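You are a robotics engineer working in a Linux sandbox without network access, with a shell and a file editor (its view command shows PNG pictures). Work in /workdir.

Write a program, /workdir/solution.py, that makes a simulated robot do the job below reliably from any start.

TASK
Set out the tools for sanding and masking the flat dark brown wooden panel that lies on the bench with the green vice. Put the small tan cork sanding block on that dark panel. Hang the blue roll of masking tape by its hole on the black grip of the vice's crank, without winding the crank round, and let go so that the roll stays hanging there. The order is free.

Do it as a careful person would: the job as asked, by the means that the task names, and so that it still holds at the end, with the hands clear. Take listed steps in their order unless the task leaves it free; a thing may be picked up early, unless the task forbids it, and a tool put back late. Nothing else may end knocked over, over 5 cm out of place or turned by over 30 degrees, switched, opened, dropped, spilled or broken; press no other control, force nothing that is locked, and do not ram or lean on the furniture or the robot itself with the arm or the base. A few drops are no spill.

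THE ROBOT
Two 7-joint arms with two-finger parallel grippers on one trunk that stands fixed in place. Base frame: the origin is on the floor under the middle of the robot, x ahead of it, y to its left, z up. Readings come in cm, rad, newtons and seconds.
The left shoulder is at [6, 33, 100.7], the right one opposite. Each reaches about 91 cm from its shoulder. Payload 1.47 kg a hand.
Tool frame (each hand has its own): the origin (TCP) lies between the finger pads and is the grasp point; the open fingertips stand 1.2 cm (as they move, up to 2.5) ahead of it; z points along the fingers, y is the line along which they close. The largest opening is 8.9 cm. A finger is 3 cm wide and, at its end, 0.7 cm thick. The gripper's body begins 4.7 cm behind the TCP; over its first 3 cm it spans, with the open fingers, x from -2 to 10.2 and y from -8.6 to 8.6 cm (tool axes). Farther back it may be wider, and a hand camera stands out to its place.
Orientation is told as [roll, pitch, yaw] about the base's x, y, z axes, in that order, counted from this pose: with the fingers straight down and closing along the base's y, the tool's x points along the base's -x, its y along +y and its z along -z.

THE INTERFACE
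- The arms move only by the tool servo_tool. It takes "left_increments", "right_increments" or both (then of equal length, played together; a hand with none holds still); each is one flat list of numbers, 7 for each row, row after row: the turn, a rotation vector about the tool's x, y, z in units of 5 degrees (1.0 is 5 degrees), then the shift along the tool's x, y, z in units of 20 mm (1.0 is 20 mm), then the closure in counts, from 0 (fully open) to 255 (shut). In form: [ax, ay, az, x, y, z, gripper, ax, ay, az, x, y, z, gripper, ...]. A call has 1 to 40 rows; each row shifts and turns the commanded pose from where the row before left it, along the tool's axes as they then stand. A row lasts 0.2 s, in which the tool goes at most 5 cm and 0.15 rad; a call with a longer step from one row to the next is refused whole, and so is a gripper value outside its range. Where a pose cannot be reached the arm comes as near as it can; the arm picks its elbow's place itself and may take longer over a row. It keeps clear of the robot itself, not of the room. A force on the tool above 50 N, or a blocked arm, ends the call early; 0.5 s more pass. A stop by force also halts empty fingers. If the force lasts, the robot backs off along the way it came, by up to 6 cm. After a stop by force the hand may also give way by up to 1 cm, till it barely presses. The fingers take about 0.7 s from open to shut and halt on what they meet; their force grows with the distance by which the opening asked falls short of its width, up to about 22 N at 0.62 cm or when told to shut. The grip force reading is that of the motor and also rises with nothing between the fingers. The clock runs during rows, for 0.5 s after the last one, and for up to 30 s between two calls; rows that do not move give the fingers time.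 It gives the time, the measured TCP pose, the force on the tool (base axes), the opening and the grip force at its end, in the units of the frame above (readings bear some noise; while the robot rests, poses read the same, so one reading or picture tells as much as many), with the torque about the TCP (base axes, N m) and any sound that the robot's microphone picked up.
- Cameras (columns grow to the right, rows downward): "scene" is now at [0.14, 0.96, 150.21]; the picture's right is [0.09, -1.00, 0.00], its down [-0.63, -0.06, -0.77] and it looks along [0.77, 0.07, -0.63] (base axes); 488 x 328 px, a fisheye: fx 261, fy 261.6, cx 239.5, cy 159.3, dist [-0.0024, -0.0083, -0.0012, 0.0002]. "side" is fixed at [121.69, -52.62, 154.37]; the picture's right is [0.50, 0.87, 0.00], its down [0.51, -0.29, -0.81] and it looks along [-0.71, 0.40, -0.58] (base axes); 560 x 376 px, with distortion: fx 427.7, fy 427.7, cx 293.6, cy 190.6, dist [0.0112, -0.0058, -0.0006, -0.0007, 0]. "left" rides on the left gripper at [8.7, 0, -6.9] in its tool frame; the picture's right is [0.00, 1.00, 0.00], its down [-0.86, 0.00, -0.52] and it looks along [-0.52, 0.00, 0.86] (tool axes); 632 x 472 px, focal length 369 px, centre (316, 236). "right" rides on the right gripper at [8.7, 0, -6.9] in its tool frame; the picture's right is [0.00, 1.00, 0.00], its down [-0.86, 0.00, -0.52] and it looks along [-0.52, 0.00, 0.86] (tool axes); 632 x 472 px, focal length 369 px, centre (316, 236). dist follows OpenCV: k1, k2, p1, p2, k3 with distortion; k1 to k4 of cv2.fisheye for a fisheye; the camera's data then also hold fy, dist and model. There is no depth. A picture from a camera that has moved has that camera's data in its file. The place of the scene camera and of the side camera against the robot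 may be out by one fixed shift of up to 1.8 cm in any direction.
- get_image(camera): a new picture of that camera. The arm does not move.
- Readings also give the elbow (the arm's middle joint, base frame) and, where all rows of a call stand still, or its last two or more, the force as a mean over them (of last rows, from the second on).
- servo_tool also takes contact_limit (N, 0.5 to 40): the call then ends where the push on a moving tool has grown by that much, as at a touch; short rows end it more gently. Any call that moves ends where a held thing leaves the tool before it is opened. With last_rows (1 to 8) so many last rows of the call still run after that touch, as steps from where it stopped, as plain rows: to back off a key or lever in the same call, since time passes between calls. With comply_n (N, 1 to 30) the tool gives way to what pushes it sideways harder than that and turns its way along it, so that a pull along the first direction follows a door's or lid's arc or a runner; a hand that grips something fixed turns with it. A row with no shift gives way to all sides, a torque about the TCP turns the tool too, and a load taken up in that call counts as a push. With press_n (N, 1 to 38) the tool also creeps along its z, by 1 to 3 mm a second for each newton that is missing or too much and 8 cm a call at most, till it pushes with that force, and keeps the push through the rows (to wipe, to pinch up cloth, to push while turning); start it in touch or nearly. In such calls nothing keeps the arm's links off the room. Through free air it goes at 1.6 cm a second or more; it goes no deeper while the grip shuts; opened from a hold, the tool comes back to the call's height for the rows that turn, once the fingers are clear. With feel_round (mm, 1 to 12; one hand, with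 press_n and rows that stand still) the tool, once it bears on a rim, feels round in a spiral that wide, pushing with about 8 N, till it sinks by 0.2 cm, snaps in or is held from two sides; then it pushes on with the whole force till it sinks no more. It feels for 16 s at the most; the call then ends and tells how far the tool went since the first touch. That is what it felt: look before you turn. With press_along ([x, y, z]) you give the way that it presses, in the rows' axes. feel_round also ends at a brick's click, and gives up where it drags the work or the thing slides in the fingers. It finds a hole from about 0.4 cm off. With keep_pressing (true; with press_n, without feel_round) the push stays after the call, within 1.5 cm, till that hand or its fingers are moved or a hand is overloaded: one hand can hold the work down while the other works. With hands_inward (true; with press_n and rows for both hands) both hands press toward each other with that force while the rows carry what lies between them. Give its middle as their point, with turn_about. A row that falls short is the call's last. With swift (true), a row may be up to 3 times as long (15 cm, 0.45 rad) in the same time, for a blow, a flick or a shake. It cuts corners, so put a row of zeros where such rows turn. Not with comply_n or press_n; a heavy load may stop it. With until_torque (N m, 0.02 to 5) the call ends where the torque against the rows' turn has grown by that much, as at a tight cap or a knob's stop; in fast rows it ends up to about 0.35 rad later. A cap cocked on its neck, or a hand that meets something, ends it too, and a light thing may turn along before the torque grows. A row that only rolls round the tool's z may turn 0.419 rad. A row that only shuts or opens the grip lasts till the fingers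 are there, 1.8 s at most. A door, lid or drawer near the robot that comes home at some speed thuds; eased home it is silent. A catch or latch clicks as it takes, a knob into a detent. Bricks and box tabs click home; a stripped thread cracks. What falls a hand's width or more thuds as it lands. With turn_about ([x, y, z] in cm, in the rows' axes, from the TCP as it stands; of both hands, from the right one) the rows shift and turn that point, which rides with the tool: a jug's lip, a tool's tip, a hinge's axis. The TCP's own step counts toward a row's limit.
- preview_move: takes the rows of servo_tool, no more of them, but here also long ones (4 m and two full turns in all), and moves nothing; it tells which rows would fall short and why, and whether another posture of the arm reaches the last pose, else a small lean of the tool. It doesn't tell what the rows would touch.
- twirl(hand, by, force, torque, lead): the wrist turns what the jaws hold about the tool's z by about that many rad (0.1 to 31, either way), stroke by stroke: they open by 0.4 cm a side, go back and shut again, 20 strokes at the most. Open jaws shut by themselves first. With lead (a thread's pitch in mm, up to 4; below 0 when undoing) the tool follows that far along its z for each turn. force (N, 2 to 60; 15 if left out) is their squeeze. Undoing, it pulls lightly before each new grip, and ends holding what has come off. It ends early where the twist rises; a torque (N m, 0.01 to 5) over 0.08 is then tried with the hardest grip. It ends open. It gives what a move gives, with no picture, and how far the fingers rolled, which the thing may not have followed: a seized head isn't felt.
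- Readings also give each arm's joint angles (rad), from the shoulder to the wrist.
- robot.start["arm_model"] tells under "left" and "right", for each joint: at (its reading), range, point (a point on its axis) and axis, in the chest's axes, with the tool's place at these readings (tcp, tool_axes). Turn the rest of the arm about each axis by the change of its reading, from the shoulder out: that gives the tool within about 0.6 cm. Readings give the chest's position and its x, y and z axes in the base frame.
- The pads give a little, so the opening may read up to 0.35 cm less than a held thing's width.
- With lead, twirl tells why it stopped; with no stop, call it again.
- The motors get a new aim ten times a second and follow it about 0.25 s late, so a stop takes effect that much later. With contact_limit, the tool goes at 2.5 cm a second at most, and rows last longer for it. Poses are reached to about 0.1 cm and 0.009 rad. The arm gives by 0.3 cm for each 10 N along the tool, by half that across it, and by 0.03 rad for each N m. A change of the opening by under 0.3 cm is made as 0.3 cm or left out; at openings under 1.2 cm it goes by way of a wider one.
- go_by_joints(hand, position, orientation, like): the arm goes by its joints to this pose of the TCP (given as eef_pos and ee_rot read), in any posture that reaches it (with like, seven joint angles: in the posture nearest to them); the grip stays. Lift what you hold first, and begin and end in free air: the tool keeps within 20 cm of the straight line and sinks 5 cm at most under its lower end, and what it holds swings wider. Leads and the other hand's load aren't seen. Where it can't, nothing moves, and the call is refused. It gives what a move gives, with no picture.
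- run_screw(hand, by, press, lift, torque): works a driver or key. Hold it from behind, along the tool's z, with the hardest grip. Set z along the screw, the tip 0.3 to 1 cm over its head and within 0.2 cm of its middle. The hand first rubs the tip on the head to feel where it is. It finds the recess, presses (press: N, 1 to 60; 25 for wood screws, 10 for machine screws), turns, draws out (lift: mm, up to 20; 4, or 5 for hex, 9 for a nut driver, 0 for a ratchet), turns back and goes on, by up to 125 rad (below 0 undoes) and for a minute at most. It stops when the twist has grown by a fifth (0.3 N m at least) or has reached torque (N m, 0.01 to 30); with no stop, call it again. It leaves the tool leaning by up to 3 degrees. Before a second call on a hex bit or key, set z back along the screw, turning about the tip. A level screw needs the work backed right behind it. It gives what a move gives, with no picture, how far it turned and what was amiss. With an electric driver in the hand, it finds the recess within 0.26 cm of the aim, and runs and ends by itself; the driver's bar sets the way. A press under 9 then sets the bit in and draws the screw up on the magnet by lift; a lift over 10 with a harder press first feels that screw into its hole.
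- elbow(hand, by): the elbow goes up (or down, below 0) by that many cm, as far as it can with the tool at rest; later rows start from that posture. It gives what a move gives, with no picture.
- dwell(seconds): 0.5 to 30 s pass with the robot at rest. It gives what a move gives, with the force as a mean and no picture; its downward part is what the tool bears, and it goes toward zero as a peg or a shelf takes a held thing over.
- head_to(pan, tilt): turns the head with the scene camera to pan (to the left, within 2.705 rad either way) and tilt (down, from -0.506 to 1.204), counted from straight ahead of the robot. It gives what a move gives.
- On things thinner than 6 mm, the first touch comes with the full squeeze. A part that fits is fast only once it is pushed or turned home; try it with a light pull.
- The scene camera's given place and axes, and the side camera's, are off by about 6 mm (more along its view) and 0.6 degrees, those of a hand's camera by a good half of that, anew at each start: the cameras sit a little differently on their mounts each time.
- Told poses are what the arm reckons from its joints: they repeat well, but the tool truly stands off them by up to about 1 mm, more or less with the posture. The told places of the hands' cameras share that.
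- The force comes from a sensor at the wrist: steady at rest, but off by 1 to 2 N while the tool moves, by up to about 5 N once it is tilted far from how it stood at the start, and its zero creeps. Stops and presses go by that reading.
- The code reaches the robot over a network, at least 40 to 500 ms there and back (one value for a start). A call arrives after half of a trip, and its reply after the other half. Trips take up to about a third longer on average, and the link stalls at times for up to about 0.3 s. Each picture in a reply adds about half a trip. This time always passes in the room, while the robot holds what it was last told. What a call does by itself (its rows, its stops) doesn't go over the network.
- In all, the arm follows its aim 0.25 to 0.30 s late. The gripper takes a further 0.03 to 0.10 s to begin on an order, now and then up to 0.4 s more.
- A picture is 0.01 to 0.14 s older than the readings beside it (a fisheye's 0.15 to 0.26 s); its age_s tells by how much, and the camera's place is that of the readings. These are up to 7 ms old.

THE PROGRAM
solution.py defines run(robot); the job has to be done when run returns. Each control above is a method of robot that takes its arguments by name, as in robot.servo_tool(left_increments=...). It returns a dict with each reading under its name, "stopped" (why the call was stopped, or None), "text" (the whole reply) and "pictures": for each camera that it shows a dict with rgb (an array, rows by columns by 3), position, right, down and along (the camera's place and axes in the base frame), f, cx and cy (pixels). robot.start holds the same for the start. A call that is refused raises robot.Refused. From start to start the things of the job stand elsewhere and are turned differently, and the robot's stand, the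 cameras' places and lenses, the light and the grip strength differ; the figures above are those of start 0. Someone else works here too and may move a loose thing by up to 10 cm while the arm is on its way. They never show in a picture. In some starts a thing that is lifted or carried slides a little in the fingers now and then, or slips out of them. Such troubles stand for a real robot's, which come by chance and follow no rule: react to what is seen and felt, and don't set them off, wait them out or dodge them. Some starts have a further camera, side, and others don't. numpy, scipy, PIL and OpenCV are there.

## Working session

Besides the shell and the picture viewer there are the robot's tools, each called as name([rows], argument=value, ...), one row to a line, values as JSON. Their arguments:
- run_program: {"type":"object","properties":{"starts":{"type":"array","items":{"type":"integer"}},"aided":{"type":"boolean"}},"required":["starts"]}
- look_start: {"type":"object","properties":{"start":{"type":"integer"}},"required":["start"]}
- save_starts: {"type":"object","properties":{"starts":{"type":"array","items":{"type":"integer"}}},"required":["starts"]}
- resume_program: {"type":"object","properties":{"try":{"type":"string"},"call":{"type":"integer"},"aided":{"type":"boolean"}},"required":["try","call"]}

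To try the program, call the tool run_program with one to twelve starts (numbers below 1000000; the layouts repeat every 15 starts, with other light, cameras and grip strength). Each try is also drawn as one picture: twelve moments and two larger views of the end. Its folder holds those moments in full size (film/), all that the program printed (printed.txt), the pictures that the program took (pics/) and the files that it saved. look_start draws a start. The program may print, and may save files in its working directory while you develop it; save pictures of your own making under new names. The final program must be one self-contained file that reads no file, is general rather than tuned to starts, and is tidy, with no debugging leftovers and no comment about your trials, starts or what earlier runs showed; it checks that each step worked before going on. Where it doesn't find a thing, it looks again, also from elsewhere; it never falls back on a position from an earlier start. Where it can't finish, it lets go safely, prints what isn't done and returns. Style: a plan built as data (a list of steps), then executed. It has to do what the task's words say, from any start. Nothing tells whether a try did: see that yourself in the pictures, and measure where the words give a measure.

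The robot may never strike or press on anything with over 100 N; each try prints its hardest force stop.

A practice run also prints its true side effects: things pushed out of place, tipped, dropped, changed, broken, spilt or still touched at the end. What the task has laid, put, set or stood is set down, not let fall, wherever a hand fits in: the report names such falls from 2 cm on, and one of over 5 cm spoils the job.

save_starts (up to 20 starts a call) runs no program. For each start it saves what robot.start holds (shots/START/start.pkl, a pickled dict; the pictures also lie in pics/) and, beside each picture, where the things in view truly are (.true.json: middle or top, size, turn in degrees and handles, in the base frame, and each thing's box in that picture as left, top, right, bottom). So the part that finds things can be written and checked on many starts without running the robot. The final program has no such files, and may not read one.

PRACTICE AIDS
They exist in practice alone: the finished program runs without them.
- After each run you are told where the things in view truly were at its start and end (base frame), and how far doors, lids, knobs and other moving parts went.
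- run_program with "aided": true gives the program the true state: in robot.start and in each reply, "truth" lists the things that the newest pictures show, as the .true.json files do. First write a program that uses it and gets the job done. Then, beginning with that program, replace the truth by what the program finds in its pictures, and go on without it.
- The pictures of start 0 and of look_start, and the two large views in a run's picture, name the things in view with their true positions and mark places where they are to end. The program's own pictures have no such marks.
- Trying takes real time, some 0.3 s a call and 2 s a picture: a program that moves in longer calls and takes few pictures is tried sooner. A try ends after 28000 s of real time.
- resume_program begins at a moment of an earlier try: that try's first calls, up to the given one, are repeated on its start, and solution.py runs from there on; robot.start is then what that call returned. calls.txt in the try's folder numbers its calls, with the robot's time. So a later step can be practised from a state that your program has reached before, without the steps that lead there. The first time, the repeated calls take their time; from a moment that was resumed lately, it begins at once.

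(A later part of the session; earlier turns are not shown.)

```bash
cd /workdir && cat p2_arm.py
```

```text
# ---------------------------------------------------------------- moving

class Arm:
    """One arm with its gripper and its camera."""

    def __init__(self, robot, side):
        self.robot, self.side, self.reading = robot, side, robot.start
        chest = Pose(np.array(robot.start["chest position"]), np.array(robot.start["chest axes"]).T)
        self.shoulder = chest.points(robot.start["arm_model"][side]["point"][1])
        self.outward = 1 if side == "left" else -1
        self.closure = 0.0
        self.bench_tone = None
        self.camera_errors = []

    @property
    def pose(self):
        axes = Rotation.from_euler("xyz", self.reading[self.side + "_ee_rot"]).as_matrix() @ STRAIGHT_DOWN
        return Pose(np.array(self.reading[self.side + "_eef_pos"]), axes)

    @property
    def opening(self):
        return self.reading[self.side + "_width"]

    @property
    def rest(self):
        """A pose high up and out of the other arm's way."""
        yaw = 0.55 * self.outward
        return Pose(at_height(self.shoulder + 36 * heading(yaw), BENCH_Z + 40), leaning(yaw, 0.3))

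    def bearing(self, place):
        return yaw_of(place - self.shoulder)

    def wrist(self, places, fingers):
        """The wrist's middle for places of the TCP and directions of the fingers."""
        back = places - WRIST_BACK * fingers
        inward = self.shoulder - back
        inward = inward - np.sum(inward * fingers, -1, keepdims=True) * fingers
        return back + WRIST_OFFSET * inward / np.linalg.norm(inward, axis=-1, keepdims=True)

    def stretch(self, hand):
        return np.linalg.norm(self.wrist(hand.p, hand.R[..., 2]) - self.shoulder, axis=-1)

    def within_reach(self, hand):
        """The pose, drawn level towards the shoulder as far as need be."""
        places = hand.p - np.arange(0, 30, 0.25)[:, None] * heading(self.bearing(hand.p))
        return Pose(places[np.argmax(self.stretch(Pose(places, hand.R)) <= REACH)], hand.R)

    def viewpoint(self, target, distance, yaw=None, lean=0.65):
        """The pose nearest to this lean from which the camera looks at the target."""
        for lean in np.arange(lean, 1.3, 0.05):
            axes = leaning(self.bearing(target) if yaw is None else yaw, lean)
            hand = Pose(target - axes @ (distance * CAMERA_ALONG + CAMERA_PLACE), axes)
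            if self.stretch(hand) < REACH - 2:
                break
        return self.within_reach(hand)

    def rows(self, path, speed):
        """Rows for servo_tool that ease along a path of poses."""
        path = [self.pose, *path]
        gaps = np.array([a.gap(b) for a, b in zip(path, path[1:])])
        way = np.r_[0, np.cumsum(np.max(gaps / [3.0, 0.1], 1) + 1e-6)]
        time = np.linspace(0, 1, int(1.4 * way[-1] / speed) + 3)
        marks = np.interp((0.3 * time + 0.7 * time ** 2 * (3 - 2 * time)) * way[-1], way, np.arange(len(path)))
        legs = np.minimum(marks.astype(int), len(path) - 2)
        stops = [path[leg].towards(path[leg + 1], mark - leg) for leg, mark in zip(legs, marks)]
        steps = [a.inverse().times(b) for a, b in zip(stops, stops[1:])]
        return np.array([[*np.degrees(turn_of(step.R)) / 5, *step.p / 2, self.closure] for step in steps])

    def servo(self, rows, **options):
        for part in np.array_split(rows, -(-len(rows) // 40)):
            self.reading = self.robot.servo_tool(**{self.side + "_increments": part.ravel().tolist()}, **options)
            if self.reading["stopped"]:
                break

    def move(self, *path, speed=1.0, touch=None):
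        """Moves through these poses.  With touch (N) it tells whether a contact ended the move."""
        self.servo(self.rows(path, speed), **({"contact_limit": touch} if touch else {}))
        if self.reading["stopped"]:
            if touch and "force" in self.reading["stopped"]:
                return True
            raise Trouble(self.reading["stopped"])
        distance, angle = self.pose.gap(path[-1])
        if distance > 0.8 or angle > 0.06:
            raise FellShort(f"the {self.side} arm fell short of its aim")
        return False

    def feel(self, goal, touch, expected=0.0, speed=1.0):
        """Moves towards the goal until something is felt, and tells how far from it that was (None if nothing was).

        The force reading is unsteady on the move, so a touch farther out than expected counts only when it recurs.
        """
        short = np.inf
        for _ in range(6):
            if not self.move(goal, speed=speed, touch=touch):
                return None
            before, short = short, self.pose.gap(goal)[0]
            if short < expected or before - short < 0.3:
                break
            speed = 0.15
        return short

    def swing(self, hand):
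        """Goes by the joints to a pose in free air, with the elbow up.  Tells whether the robot found a way."""
        posture = [-self.outward * self.bearing(hand.p), 0.0, 0.0, 1.5, 0.0, 1.0, 0.0]
        orientation = Rotation.from_matrix(hand.R @ STRAIGHT_DOWN).as_euler("xyz")
        try:
            self.reading = self.robot.go_by_joints(hand=self.side, position=hand.p.tolist(),
                                                   orientation=orientation.tolist(), like=[float(q) for q in posture])
        except self.robot.Refused:
            return False
        if self.reading["stopped"]:
            raise Trouble(self.reading["stopped"])
        return True

    def grip(self, opening):
        """Drives the fingers to this opening and returns the one that they reach."""
        self.closure = float(np.interp(opening, [0, 1.89, 3.68, 5.4, 7.2, OPEN], [255, 200, 150, 100, 50, 0]))
        self.servo([[0.0] * 6 + [self.closure]])
        return self.opening

    def look(self):
        """A new view.  Where the open fingers show well, they tell how the camera truly sits on the hand."""
        view = View(self.robot.get_image(camera=self.side)["pictures"][self.side], self.bench_tone)
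        self.bench_tone, hand = view.bench_tone, self.pose
        if self.opening > OPEN - 0.1:
            fit = fit_outline(view, OPEN_FINGERS, hand, [0.5, 0.5, 0.5, 0, 0, 0], (1.0, 0.6, 0.3, 0.15, 0.1))
            if fit.support > 0.72:
                self.camera_errors.append(hand.local(fit.pose.p))
        if self.camera_errors:
            view.camera = Pose(view.camera.p - hand.R @ np.median(self.camera_errors, 0), view.camera.R)
        view.maps["clear"][view.covered_by(finger_parts(self.opening), hand, 10 if self.camera_errors else 20)] = 0
        return view


class BenchMap:
    """How high the things on the bench stand, judged by their colour and their width as seen from above."""

    KINDS = [("other", 4.5, 1.5), ("dark", 18.0, 8.5), ("bright", 7.5, 8.5)]
    UNSEEN = 7.6

    def __init__(self):
        self.grid = Grid([45, -25], 90, 0.5)
        self.heights = np.full(self.grid.size, self.UNSEEN)

    def add(self, view, things):
        """Enters what the view shows beside these known things.  An upright thing shows at its foot and at its top."""
        clear, known = view.maps["clear"] > 0.5, np.zeros(view.size, bool)
        for name, pose in things.items():
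            if name == "grip":
                clear &= ~view.covered_by(VICE.hulls, pose, 4)
            else:
                known |= view.covered_by(SHAPES[name].hulls, pose, 5)
        feet, heights = self.grid.points(BENCH_Z), np.zeros(self.grid.size)
        something = (np.maximum.reduce([view.maps[colour] for colour, _, _ in self.KINDS]) > 0.5) & ~known
        hollow = np.ones((int(7 * view.focal / (view.camera.p[2] - BENCH_Z)) | 1,) * 2, np.uint8)
        for colour, height, width in self.KINDS:
            filled = cv2.morphologyEx(np.uint8((view.maps[colour] > 0.5) & something & clear), cv2.MORPH_CLOSE, hollow)
            free = ~((filled > 0) & something) & clear
            taken = np.maximum(view.sample(free, feet), view.sample(free, feet + height * UP)) < 0.5
            heights[self.wider(~self.wider(~self.wider(taken, 1.0), 2.0), width)] = height
        steep = np.linalg.norm(self.grid.xy - view.camera.p[:2], axis=-1) < view.camera.p[2] - BENCH_Z
        seen = steep & (cv2.erode(view.sample(clear, feet), np.ones((5, 5), np.uint8)) > 0.99)
        self.heights[seen] = heights[seen]

    def wider(self, cells, width):
        """Those of the cells that belong to a patch of at least this width."""
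        kernel = np.ones((int(width / self.grid.cell) | 1,) * 2, np.uint8)
        return cv2.morphologyEx(np.uint8(cells), cv2.MORPH_OPEN, kernel) > 0

    def obstacles(self, things, floor):
        """All that stands higher than floor, with these known things."""
        heights = np.where(self.wider(self.heights > self.UNSEEN, 4.0), self.heights, np.minimum(self.heights, self.UNSEEN))
        if "grip" in things:
            heights[things["grip"].local(self.grid.points(BENCH_Z))[..., 0] < BENCH_EDGE] = 0
        for name, pose in things.items():
            for hull in (VICE if name == "grip" else SHAPES[name]).hulls:
                points = pose.points(hull)
                heights[convex_mask(self.grid.size, [self.grid.index(points)[:, ::-1]])] = points[:, 2].max() - BENCH_Z
        return Obstacles(self.grid, BENCH_Z + heights, floor)


class Obstacles:
    """Upright obstacles: for each of their tops, a map of the level distance (below 0 inside)."""

    def __init__(self, grid, tops, floor):
        self.grid, self.layers = grid, []
        for top in np.unique(tops[tops > floor + 0.1]):
            outside, inside = (cv2.distanceTransform(np.uint8(mask), cv2.DIST_L2, 5)
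                               for mask in (tops != top, tops == top))
            self.layers.append((top, (outside - inside - 0.5 * np.sign(outside - inside)) * grid.cell))

    def distance(self, points):
        row, column = np.moveaxis(np.clip(np.rint(self.grid.index(points)), 0, self.grid.size[0] - 1).astype(int), -1, 0)
        nearest = np.full(row.shape, 99.0)
        for top, beside in self.layers:
            a, b = beside[row, column], points[..., 2] - top
            nearest = np.minimum(nearest, np.hypot(np.maximum(a, 0), np.maximum(b, 0)) + np.minimum(np.maximum(a, b), 0))
        return nearest

    def room(self, arm, hands, body):
        """For stacked poses of the hand: the least gap that these balls, the forearm and the folded arm leave."""
        points = hands.p[:, None] + body[:, :3] @ np.swapaxes(hands.R, 1, 2)
        wrist = arm.wrist(hands.p, hands.R[..., 2])[:, None]
        forearm = wrist + np.array([[0], [0.15], [0.3]]) * (arm.shoulder + 15 * UP - wrist)
        return np.minimum.reduce([(self.distance(points) - body[:, 3]).min(1), self.distance(forearm).min(1) - 5.5,
                                  arm.stretch(hands) - FOLDED])


def stacked(poses):
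    return Pose(np.array([pose.p for pose in poses]), np.array([pose.R for pose in poses]))


def route(arm, goal, body, obstacles, gap=2.0):
    """A low path to the goal that keeps this gap; the hand turns by way of facing away from the shoulder."""
    start, shares, lifts = arm.pose, np.linspace(0, 1, 19), np.arange(0, 24, 1.5)
    (yaw0, lean0), (yaw1, lean1) = yaw_and_lean(start.R), yaw_and_lean(goal.R)
    bearing = arm.bearing((start.p + goal.p) / 2)
    yaw0, yaw1 = (bearing + wrap(arm.bearing(p) - bearing) + wrap(yaw - arm.bearing(p))
                  for yaw, p in ((yaw0, start.p), (yaw1, goal.p)))
    across = np.cross(UP, goal.p - start.p)
    gaps = np.full((len(shares), 1), gap)
    gaps[[0, 1, -2, -1], 0] = np.minimum(obstacles.room(arm, stacked([start, start, goal, goal]), body) - 0.1, gap)
    best, least = None, np.inf
    for bow, early, late in product((0, 0.12, -0.12, 0.25, -0.25, 0.4, -0.4), (1, 2), (1, 2.5)):
        cost = 4 * abs(bow) + 0.3 * (early > 1) + 0.3 * (late > 1)
        if cost >= least:
            continue
        line = [Pose(start.p + s * (goal.p - start.p) + bow * np.sin(np.pi * s) * across,
                     leaning(yaw1 + (1 - s) ** early * (yaw0 - yaw1), lean0 + s ** late * (lean1 - lean0)))
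                for s in shares]
        hands = stacked([arm.within_reach(hand.raised(lift)) for hand in line for lift in lifts])
        fits = obstacles.room(arm, hands, body).reshape(len(line), -1) > gaps
        need = np.where(fits.any(1), lifts[fits.argmax(1)], lifts[-1])
        need = np.maximum.reduce([need, np.r_[need[1:], 0], np.r_[0, need[:-1]]])
        need = np.minimum(np.maximum.accumulate(need), np.maximum.accumulate(need[::-1])[::-1])
        if cost + need.mean() < least:
            best, least = [hand.raised(lift) for hand, lift in zip(line, need)], cost + need.mean()
    return [*map(arm.within_reach, best), goal]
```

```bash
cd /workdir && cat p3_job.py p9_debug.py
```

```text
# ---------------------------------------------------------------- choosing grasps and places

Grasp = namedtuple("Grasp", "cost hand opening hold")
Handling = namedtuple("Handling", "grasps width release")


def hand_at(pinch, yaw, lean, lowest, width):
    """The hand whose pads, shut to this width, hold the point pinch and reach down to the height lowest."""
    axes = leaning(yaw, lean)
    height = lowest + fingertip(width) * np.cos(lean) + 1.5 * abs(np.sin(lean))
    return Pose(at_height(pinch - 0.8 * axes[:, 2], height), axes)


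def block_grasps(block):
    """Across the block's width: from either end, off its middle, slanted to it, leaning, or by its upper part."""
    foot, width = block.p[2] - BLOCK_SIZE[2] / 2, BLOCK_SIZE[1]
    fits = [(OPEN, 0), (OPEN, -0.14), (OPEN, 0.14), (OPEN, -0.28), (OPEN, 0.28), (7.4, 0)]
    for end, (opening, slant), offset, lean, high in product(
            (block.yaw, block.yaw + np.pi), fits, (0, -1.5, 1.5, -3, 3, 4), np.arange(8) * 0.135, (0, 1.3)):
        pinch = block.p - offset * heading(end)
        hand = hand_at(pinch, end + slant, lean, foot + 0.5 + high, width)
        held = level(pinch + offset * heading(end + slant), end + slant)
        cost = 2 * lean + 0.15 * offset ** 2 + 8 * abs(slant) + 0.8 * (OPEN - opening) + 2.5 * high
        yield Grasp(cost, hand, opening, hand.inverse().times(held))


def roll_grasps(roll):
    """By the roll's wall, with the hole to the left of the fingers."""
    foot, wall = roll.p[2] - ROLL_WIDTH / 2, (ROLL_RADIUS + ROLL_HOLE) / 2
    for yaw, opening, lean in product(np.arange(36) * np.pi / 18, (4.6, 3.4), np.arange(8) * 0.13):
        hand = hand_at(roll.p - wall * heading(yaw + np.pi / 2), yaw, lean, foot + 0.3, 2.0)
        yield Grasp(6 * lean + (4.6 - opening), hand, opening, hand.inverse().times(level(roll.p, yaw)))


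HANDLING = {"block": Handling(block_grasps, BLOCK_SIZE[1], OPEN), "roll": Handling(roll_grasps, 1.95, 4.0)}


def strain(arm, hands, body, obstacles, blocked):
    """What speaks against each of these poses of the hand: little room, a long reach, a twisted wrist, a past block."""
    hands = stacked(hands)
    stretch = arm.stretch(hands)
    twist = np.abs(wrap(yaw_of(hands.R[:, :, 1].T) + np.pi / 2 - yaw_of((hands.p - arm.shoulder).T)))
    cost = np.where((stretch <= REACH) & (twist < 2.5), 0.6 * twist + 0.5 * np.maximum(stretch - REACH + 2, 0), np.inf)
    usable = np.isfinite(cost)
    room = obstacles.room(arm, Pose(hands.p[usable], hands.R[usable]), body)
    cost[usable] += 2 * np.maximum(1.8 - room, 0) + 8 * np.maximum(0.3 - room, 0)
    for hand in blocked:
        apart = np.linalg.norm(hands.p - hand.p, axis=1) + 5 * np.linalg.norm(hands.R - hand.R, axis=(1, 2))
        cost += 10 * ramp(apart, 5.0, 0.0)
    return cost


def panel_margin(panel, block):
    """How far the block's outline stays inside the panel's."""
    return np.min(PANEL_SIZE[:2] / 2 - np.abs(panel.local(block.points(corners(BLOCK_SIZE)))[:, :2]))


def panel_spots(panel):
    """Poses of the block on the panel, each with a cost."""
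    height = (PANEL_SIZE[2] + BLOCK_SIZE[2]) / 2
    for x, y, yaw in product((0, -2.5, 2.5, -5, 5), (0, -1.5, 1.5, -3, 3), np.arange(24) * np.pi / 12):
        spot = panel.times(level([x, y, height], yaw))
        margin = panel_margin(panel, spot)
        if margin > 0.9:
            yield 0.3 * np.hypot(x, y) + 1.5 * max(2.0 - margin, 0), spot


# Where the roll's middle goes, counted from the grip's: towards the vice, to the left and up.
BESIDE_GRIP = np.array([-6.5, -8.0, -1.1])
BEFORE_GRIP = np.array([-7.5, -0.2, -1.1])
ROUND_GRIP = np.array([-0.2, -0.2, -1.1])
ON_GRIP = np.array([-0.2, 0.0, GRIP_RADIUS - ROLL_HOLE])


def roll_tilt(hold):
    """The turn about the closing line between the held roll's axis and the fingers."""
    return np.arctan2(hold.R[0, 2], -hold.R[2, 2])


# ---------------------------------------------------------------- the job

class Job:
    """What the robot knows of the bench, and what it holds."""

    FREE_AIR = BENCH_Z + 26
    DETOUR = 14.0
    SWEEP = [(0.0, 70), (-0.5, 70), (-1.0, 70), (-0.7, 50), (-0.1, 50), (-0.3, 90), (-0.8, 90), (-1.4, 65)]

    def __init__(self, robot):
        self.robot = robot
        self.right, self.left = Arm(robot, "right"), Arm(robot, "left")
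        self.arm = self.left
        self.map = BenchMap()
        self.things = {}
        self.rough_grip = None
        self.held, self.hold = None, None
        self.hanging = False
        self.blocked = []
        ahead = 75 * heading(yaw_of(self.left.pose.p + self.right.pose.p))
        self.sweep_start = min(self.right.bearing(ahead) + 0.5, 0.85)

    # Getting about.

    def obstacles(self, floor, without=None):
        return self.map.obstacles({name: pose for name, pose in self.things.items() if name != without}, floor)

    def travel(self, goal, *onward):
        body = hand_balls(self.arm.opening)
        if self.held:
            body = np.vstack([body, balls(self.hold.points(SHAPES[self.held].hulls[0]))])
        self.arm.move(*route(self.arm, goal, body, self.obstacles(-np.inf)), *onward)

    def fly(self, goal):
        """Takes the empty hand to a pose above the bench; in free air it goes by the joints, which eases the posture."""
        if goal.p[2] > self.FREE_AIR >= self.arm.pose.p[2]:
            with suppress(FellShort):
                self.travel(goal)
        if not (min(goal.p[2], self.arm.pose.p[2]) > self.FREE_AIR and self.arm.swing(goal)):
            self.travel(goal)

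    def rise(self):
        hand = self.arm.pose
        if hand.p[2] < self.FREE_AIR + 6:
            self.travel(self.arm.within_reach(Pose(at_height(hand.p, self.FREE_AIR + 8), hand.R)))

    def park(self):
        self.rise()
        self.fly(self.arm.rest)

    def use(self, arm):
        if arm is not self.arm:
            self.park()
            self.arm = arm

    # Looking.

    def floor_under(self, thing):
        """The height on which a thing at this place lies: the bench, the panel, or its edge."""
        if "panel" not in self.things:
            return BENCH_Z
        outside = np.max(np.abs(self.things["panel"].local(thing.p)[:2]) - PANEL_SIZE[:2] / 2)
        return BENCH_Z + PANEL_SIZE[2] * (1.0 if outside < 0 else 0.5 if outside < 2.5 else 0.0)

    def find(self, view, name, near, within):
        pose = find_lying(view, name, near, within)
        if pose is not None and name != "panel" and self.floor_under(pose) > BENCH_Z:
            pose = find_lying(view, name, pose.p, 4, self.floor_under(pose))
        return pose

    def survey(self, target, distance, lean=0.65):
        """Looks at a place from above, brings the map up to date and returns the names of the things seen."""
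        self.fly(self.arm.viewpoint(at_height(target, BENCH_Z), distance, lean=lean))
        if self.arm.opening < OPEN - 0.1:
            self.arm.grip(OPEN)
        view, seen = self.arm.look(), []
        for name in LYING:
            near, within = (self.things[name].p, 12) if name in self.things else (target, 45)
            pose = None if name == "roll" and self.hanging else self.find(view, name, near, within)
            if pose is not None:
                self.things[name] = pose
                seen.append(name)
        if self.rough_grip is None:
            self.rough_grip = find_vice(view)
        self.map.add(view, self.things)
        return seen

    def search(self, words, found):
        """Sweeps the right hand's camera over all that the arm can reach until found() holds."""
        for swing, radius in self.SWEEP:
            if found():
                return
            self.use(self.right)
            self.survey(self.right.shoulder + radius * heading(self.sweep_start + swing), 54, 0.8)
        if not found():
            raise Missing(f"the {words} is nowhere to be seen")

    def measure_hold(self):
        """Finds how the held thing now lies in the fingers."""
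        if abs(self.arm.opening - HANDLING[self.held].width) > 0.6:
            raise Trouble(f"the {self.held} does not lie square in the fingers")
        hand = self.arm.pose
        fit = fit_outline(self.arm.look(), SHAPES[self.held], hand.times(self.hold), [1.5, 0.2, 0.8, 0, 0.15, 0],
                          (2.5, 1.5, 1.0, 0.6, 0.4, 0.3))
        if fit.support < 0.5:
            raise Trouble(f"the {self.held} does not show where the fingers should have it")
        self.hold = hand.inverse().times(fit.pose)

    # Choosing.

    def best_place(self, arm, name, hold, spots, obstacles):
        """The cost and the hand's pose for the best of these spots."""
        hands = [spot.times(hold.inverse()) for _, spot in spots]
        body = np.vstack([hand_balls(HANDLING[name].width, HANDLING[name].release),
                          balls(hold.points(SHAPES[name].hulls[0]))])
        costs = np.array([cost for cost, _ in spots]) + strain(arm, hands, body, obstacles, self.blocked)
        return costs.min(), hands[costs.argmin()]

    def best_grasp(self, name, arms):
        """The arm and the grasp that serve best for taking the thing and for what is to be done with it."""
        thing, handling = self.things[name], HANDLING[name]
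        grasps = list(handling.grasps(thing))
        obstacles = self.obstacles(self.floor_under(thing), without=name)
        options = []
        for arm, opening in product(arms, {grasp.opening for grasp in grasps}):
            some = [grasp for grasp in grasps if grasp.opening == opening]
            costs = strain(arm, [g.hand for g in some], hand_balls(opening, handling.width), obstacles, self.blocked)
            gripped = np.array([g.hand.times(g.hold).points(SHAPES[name].hulls[0]) for g in some])
            costs += 5 * np.maximum(0.8 - obstacles.distance(gripped).min(1), 0) + 3 * (arm is self.left)
            options += [(cost + grasp.cost, arm, grasp) for cost, grasp in zip(costs, some)]
        spots = list(panel_spots(self.things["panel"])) if name == "block" else None
        above_panel = self.obstacles(BENCH_Z + PANEL_SIZE[2], without=name)
        best, least, later = None, np.inf, {}
        for cost, arm, grasp in sorted(options, key=lambda option: option[0]):
            if cost >= least:
                break
            key = (arm.side, *grasp.hold.p.round(1))
            if key not in later and name == "block":
                later[key] = min(self.best_place(arm, name, grasp.hold, spots, above_panel)[0], self.DETOUR)
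            elif key not in later:
                later[key] = 0 if self.can_hang(arm, grasp.hold) else self.DETOUR
            if cost + later[key] < least:
                best, least = (arm, grasp), cost + later[key]
        if best is None:
            raise Trouble(f"the {name} lies out of reach")
        return best

    def can_hang(self, arm, hold):
        return arm is self.right and abs(roll_tilt(hold)) < 0.33

    def hand_at_grip(self, place, dip=0.0):
        """The hand that holds the roll at this place by the grip: upright, or with the fingers dipped."""
        grip = self.things["grip"]
        axes = leaning(grip.yaw, np.pi / 2 - dip + np.clip(roll_tilt(self.hold), -0.3, 0.15))
        return Pose(grip.points(place) - axes @ self.hold.p, axes)

    # Putting down.

    def set_down(self, spots, floor):
        """Carries the held thing to the best of these spots, lowers it till it touches, and lets go."""
        arm, name = self.arm, self.held
        obstacles = self.obstacles(floor)
        cost, hand = self.best_place(arm, name, self.hold, spots, obstacles)
        if cost > self.DETOUR + 4:
            raise Trouble(f"this hold leaves no way to put the {name} there")
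        spot = hand.times(self.hold)
        self.travel(arm.within_reach(hand.raised(2.5)))
        self.measure_hold()
        hand = arm.within_reach(spot.times(self.hold.inverse()))
        arm.move(arm.within_reach(hand.raised(2.0)))
        beyond = floor - BENCH_Z + 1.0
        if (arm.feel(hand.raised(-beyond), 4.0, beyond + 0.6, 0.3) or 0) > beyond + 1.0:
            self.blocked.append(hand)
            raise Trouble(f"something is in the way under the {name}")
        self.let_go()

    def still_holds(self):
        if self.held and self.arm.grip(0) < 0.8:
            self.things[self.held], self.held = level(self.arm.pose.times(self.hold).p, 0), None
        return self.held is not None

    def let_go(self):
        name = self.held
        self.things[name] = self.arm.pose.times(self.hold)
        self.held = None
        if self.arm.grip(HANDLING[name].release) < HANDLING[name].width + 0.8:
            raise Trouble("the fingers do not open")

    def bench_spots(self):
        """Free poses of the held thing on the bench; they cost least close by and where the right arm works well."""
        here, obstacles = self.arm.pose.p, self.obstacles(BENCH_Z)
        places = Grid(here, 45, 3.0).points(BENCH_Z + LYING[self.held].height / 2).reshape(-1, 3)
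        room = obstacles.distance(places)
        if "grip" in self.things:
            room = np.minimum(room, self.things["grip"].local(places)[:, 0] - BENCH_EDGE - 1)
        return [(0.04 * np.linalg.norm(place - here) + 0.3 * max(np.linalg.norm(place - self.right.shoulder) - 66, 0)
                 + 0.3 * max(9 - gap, 0) + abs(np.sin(twist)), level(place, self.right.bearing(place) + twist))
                for place, gap in zip(places, room) if gap > 5.5 for twist in np.arange(12) * np.pi / 6]

    def recover(self):
        """Leaves the hand empty and above the things; what it still holds is set down on the bench."""
        arm = self.arm
        for _ in range(3):
            try:
                if self.still_holds():
                    self.set_down(self.bench_spots(), BENCH_Z)
                if arm.pose.p[2] < BENCH_Z + 8:
                    arm.move(arm.within_reach(arm.pose.raised(8)))
                return
            except (Trouble, self.robot.Refused) as trouble:
                print(f"While making safe: {trouble}")


# ---------------------------------------------------------------- the steps

def make_room(job):
    """Takes the left arm out of the way and the right one up."""
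    job.use(job.right)
    job.rise()


def measure_grip(job):
    """Finds the vice, and then its crank's grip from close by."""
    if "grip" in job.things:
        return
    job.search("vice", lambda: job.rough_grip is not None)
    job.use(job.right)
    guess = job.rough_grip
    for distance, aside, lean in [(34, 0, 0.85), (27, 0, 0.9), (30, 0.4, 0.7), (27, 0, 0.9), (30, -0.3, 0.95)]:
        job.fly(job.arm.viewpoint(guess.points([4, 0, 0]), distance, guess.yaw + aside, lean))
        grip = find_grip(job.arm.look(), guess)
        if grip is not None:
            distance, angle = grip.gap(guess)
            if guess is not job.rough_grip and distance < 1.2 and angle < 0.1:
                job.things["grip"] = grip
                return
            guess = grip
    job.rough_grip = None
    raise Trouble("the crank's grip is not to be made out")


def locate(job, name, arm=None):
    """Looks at a thing from above, where it was last seen or else wherever it shows.  Returns all that was seen."""
    for _ in range(3):
        job.search(name, lambda: name in job.things)
        job.use(arm or job.right)
        last = job.things.pop(name)
        seen = job.survey(last.p, 42)
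        if name in seen and np.linalg.norm(job.things[name].p - last.p) < 12:
            return seen
    raise Trouble(f"the {name} does not show from close by")


def choose_arm(job, name):
    arm, _ = job.best_grasp(name, [job.right, job.left])
    if arm is not job.arm:
        locate(job, name, arm)


def pick_up(job, name):
    """Comes down on the thing, checking on the way that it still lies there, grips it and lifts it a little."""
    arm, grasp = job.best_grasp(name, [job.arm])
    thing, hand = job.things[name], grasp.hand
    arm.grip(grasp.opening)
    for go, height in ((job.travel, 10.0), (arm.move, 3.8)):
        go(arm.within_reach(hand.raised(height)))
        seen = job.find(arm.look(), name, thing.p, 12)
        if seen is None:
            raise Trouble(f"the {name} is no longer there")
        seen = job.things[name] = level(seen.p, thing.yaw + wrap(seen.yaw - thing.yaw, np.pi))
        distance, angle = seen.gap(thing)
        if distance > 1.2 or angle > 0.1:
            raise Trouble(f"the {name} has moved")
        thing, hand = seen, seen.times(thing.inverse()).times(hand)
    arm.move(arm.within_reach(hand.raised(3.5)))
    short = arm.feel(hand, 4.0, 0.5)
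    if short is not None:
        if short > 0.8:
            job.blocked.append(hand)
            raise Trouble(f"the hand met something on its way down to the {name}")
        arm.move(arm.pose.raised(0.3))
    if abs(arm.grip(0) - HANDLING[name].width) > 0.6:
        arm.grip(grasp.opening)
        raise Trouble(f"the fingers missed the {name}")
    job.held, job.hold = name, arm.pose.inverse().times(hand).times(grasp.hold)
    del job.things[name]
    hand, hold = arm.pose, job.hold
    arm.move(arm.within_reach(hand.raised(2.5)), speed=0.5)
    job.measure_hold()
    if hand.times(job.hold).p[2] < hand.times(hold).p[2] - 1.4:
        arm.feel(hand, 4.0, 3.0, 0.3)
        job.let_go()
        raise Trouble(f"the {name} slid down in the fingers")


def lay_on_panel(job):
    job.set_down(list(panel_spots(job.things["panel"])), BENCH_Z + PANEL_SIZE[2])


def check_on_panel(job):
    if "panel" not in locate(job, "block"):
        locate(job, "panel")
    if panel_margin(job.things["panel"], job.things["block"]) < 0.3:
        raise Trouble("the block does not lie wholly on the panel")


def carry_to_grip(job):
    """Brings the roll upright before the grip, and lines its hole up with it."""
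    if not job.can_hang(job.arm, job.hold):
        raise Trouble("this hold does not serve for hanging the roll")
    job.travel(job.hand_at_grip(BESIDE_GRIP, 0.4), job.hand_at_grip(BEFORE_GRIP))
    job.measure_hold()
    job.arm.move(job.hand_at_grip(BEFORE_GRIP))


def hang_on_grip(job):
    """Passes the roll's hole over the grip, lowers the roll till the grip bears it, lets go and draws back."""
    arm, inward = job.arm, job.things["grip"].R[:, 0]
    try:
        short = arm.feel(job.hand_at_grip(ROUND_GRIP), 4.0)
        if short is not None and short > 0.8:
            raise Trouble("the roll met something before it was on the grip")
        job.measure_hold()
        place = ON_GRIP - [0 if short is None else short + 0.2, 0, 1.0]
        short = arm.feel(job.hand_at_grip(place), 3.0, 1.4, 0.1)
        if short is None or short > 2.0:
            raise Trouble("the grip does not bear the roll where it should")
        job.let_go()
    except Trouble:
        if job.still_holds():
            before = job.hand_at_grip(BEFORE_GRIP)
            arm.move(Pose(at_height(arm.pose.p, before.p[2]), arm.pose.R), before, speed=0.4)
            raise
        arm.grip(HANDLING["roll"].release)
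    arm.move(Pose(arm.pose.p - 8.5 * inward, arm.pose.R), speed=0.4)


def check_hanging(job):
    """Looks for the roll round the grip, from where the hand is and then from above."""
    grip = job.things["grip"]
    expected = Pose(grip.points([0, 0, GRIP_RADIUS - ROLL_HOLE]), leaning(grip.yaw, np.pi / 2))
    job.robot.dwell(seconds=1.5)
    for viewpoint in (None, job.arm.viewpoint(grip.p, 26, grip.yaw + 0.4, 1.0)):
        if viewpoint is not None:
            job.travel(viewpoint)
        fit = fit_outline(job.arm.look(), SHAPES["roll"], expected, [0.5, 0.5, 2, 0.15, 0.15, 0], (2.5, 1.5, 0.8, 0.4))
        off = np.abs(expected.local(fit.pose.p))
        if fit.seen > 0.4 and fit.support > 0.55 and max(off[:2]) < 1.2 and off[2] < GRIP_LENGTH / 2 - 0.5:
            job.things["roll"], job.hanging = fit.pose, True
            return
    raise Trouble("the roll does not hang on the grip")


def clear_hands(job):
    job.fly(job.arm.rest)


# ---------------------------------------------------------------- the plan

Goal = namedtuple("Goal", "words tries otherwise", defaults=[None])
Step = namedtuple("Step", "goal action arguments", defaults=[()])

READY = Goal("get ready and find the vice", 2)
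BLOCK_ON_PANEL = Goal("put the cork block on the dark panel", 9)
ROLL_ON_GRIP = Goal("hang the roll of tape on the crank's grip", 9)
BLOCK_STAYS = Goal("see that the block still lies on the panel", 1, otherwise=BLOCK_ON_PANEL)
HANDS_CLEAR = Goal("take the hands clear", 2)

PLAN = [
    Step(READY, make_room),
    Step(READY, measure_grip),
    Step(BLOCK_ON_PANEL, locate, ["panel"]),
    Step(BLOCK_ON_PANEL, locate, ["block"]),
    Step(BLOCK_ON_PANEL, choose_arm, ["block"]),
    Step(BLOCK_ON_PANEL, pick_up, ["block"]),
    Step(BLOCK_ON_PANEL, lay_on_panel),
    Step(BLOCK_ON_PANEL, check_on_panel),
    Step(ROLL_ON_GRIP, measure_grip),
    Step(ROLL_ON_GRIP, locate, ["roll"]),
    Step(ROLL_ON_GRIP, choose_arm, ["roll"]),
    Step(ROLL_ON_GRIP, pick_up, ["roll"]),
    Step(ROLL_ON_GRIP, carry_to_grip),
    Step(ROLL_ON_GRIP, hang_on_grip),
    Step(ROLL_ON_GRIP, check_hanging),
    Step(BLOCK_STAYS, check_on_panel),
    Step(HANDS_CLEAR, clear_hands),
]


def pursue(job, goal):
    """Takes a goal's steps in turn; where one fails, makes safe and begins them again.  Tells whether all worked."""
    for _ in range(goal.tries):
        try:
            for step in PLAN:
                if step.goal is goal:
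                    step.action(job, *step.arguments)
            return True
        except (Trouble, job.robot.Refused) as trouble:
            print(f"While trying to {goal.words}: {trouble}")
            job.recover()
            if isinstance(trouble, Missing):
                break
    return goal.otherwise is not None and pursue(job, goal.otherwise)


def run(robot):
    job, done = Job(robot), {}
    for goal in dict.fromkeys(step.goal for step in PLAN):
        done[goal.otherwise or goal] = pursue(job, goal)
    for goal, worked in done.items():
        print(("Done: " if worked else "NOT DONE: ") + goal.words)


# ======== development harness
import pickle as _pk, builtins as _b, io as _io, time as _time, traceback as _tb
np.set_printoptions(precision=2, suppress=True, linewidth=200)
_LOG, _OUT, _TAG = [], _io.StringIO(), ['']
def _say(*a): _b.print(*a, file=_OUT)
def print(*a): _b.print(*a); _say('>>>', *a)
def _state(s):
    r, h = s.reading, s.side
    return f"t={r['clock']} {h[0]} p={s.pose.p} yl={np.array(yaw_and_lean(s.pose.R))} q={np.array(r[h+'_joint angles'])} F={r[h+'_ft_force']} w={s.opening} {(r['stopped'] or '')[:90]} {r.get('sound','') or ''}"
def _wrap(cls, name, show):
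    f = getattr(cls, name)
    def g(s, *a, **k):
        out = None
        try:
            out = f(s, *a, **k); return out
        finally:
            try: show(s, out, *a, **k)
            except Exception as e: _say('dbg', repr(e))
    setattr(cls, name, g)
_wrap(Arm, 'move', lambda s, o, *p, **k: _say('  move', _state(s), 'err', s.pose.p - p[-1].p, 'top', round(max(q.p[2] for q in p), 1)))
_wrap(Arm, 'look', lambda s, o: _LOG[-1].update(reading={k: v for k, v in s.reading.items() if k.startswith(s.side + '_')}))
_wrap(Arm, 'swing', lambda s, o, p: _say('  swing', o, _state(s)))
_wrap(Arm, 'grip', lambda s, o, w: _say('  grip', w, o))
_wrap(Job, 'measure_hold', lambda s, o: _say('  hold', s.hold.p, 'tilt', round(roll_tilt(s.hold), 2)))
_wrap(Job, 'survey', lambda s, o, *a, **k: _say('  survey', o, {n: (p.p, round(np.degrees(p.yaw))) for n, p in s.things.items()}))
_wrap(Job, 'best_grasp', lambda s, o, n, a: len(a) == 1 and (_say('  grasp', o[0].side, round(o[1].cost, 1), o[1].hand.p, np.array(yaw_and_lean(o[1].hand.R)), o[1].opening, o[1].hold.p),
      _LOG.append(dict(tag='map', heights=np.float16(s.map.heights), things={k: tuple(v) for k, v in s.things.items()}, hand=tuple(o[1].hand), opening=o[1].opening))))
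_fit = fit_outline
def fit_outline(view, shape, guess, slack, *a):
    f = _fit(view, shape, guess, slack, *a)
    if shape is not OPEN_FINGERS: _say('      fit', shape.colour, f.pose.p, round(np.degrees(f.pose.yaw)), 'sup %.2f seen %.2f' % f[1:])
    return f
class _Robot:
    def __init__(s, robot): s._r = robot
    def __getattr__(s, n): return getattr(s._r, n)
    def get_image(s, camera):
        r = s._r.get_image(camera=camera); pic = dict(r['pictures'][camera]); pic['rgb'] = cv2.imencode('.png', pic['rgb'])[1]
        T = r.get('truth') or []; T = T['things'] if isinstance(T, dict) else T
        _say('    look', len(_LOG), [(t['name'][:4], t['centre'], t['yaw'], t['tilt']) for t in T if t['name'] in ('cork sanding block', 'masking tape', 'walnut top panel')])
        _LOG.append(dict(tag=f'{len(_LOG)} {_TAG[0]}', pic=pic, side=camera, truth={t['name']: t for t in T}, reading={k: v for k, v in r.items() if k.startswith(camera + '_')}))
        return r
def _traced(action):
    def g(job, *a):
        _TAG[0] = action.__name__ + ' ' + ' '.join(a); _say('==', _TAG[0], round(_time.process_time(), 1)); return action(job, *a)
    return g
PLAN = [s._replace(action=_traced(s.action)) for s in PLAN]
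_run = run
def run(robot):
    try: _run(_Robot(robot))
    except BaseException: _say(_tb.format_exc()); raise
    finally: _pk.dump(_LOG, open('log.pkl', 'wb')); open('out.txt', 'w').write(_OUT.getvalue().replace('array', '').replace('np.float64', ''))
```

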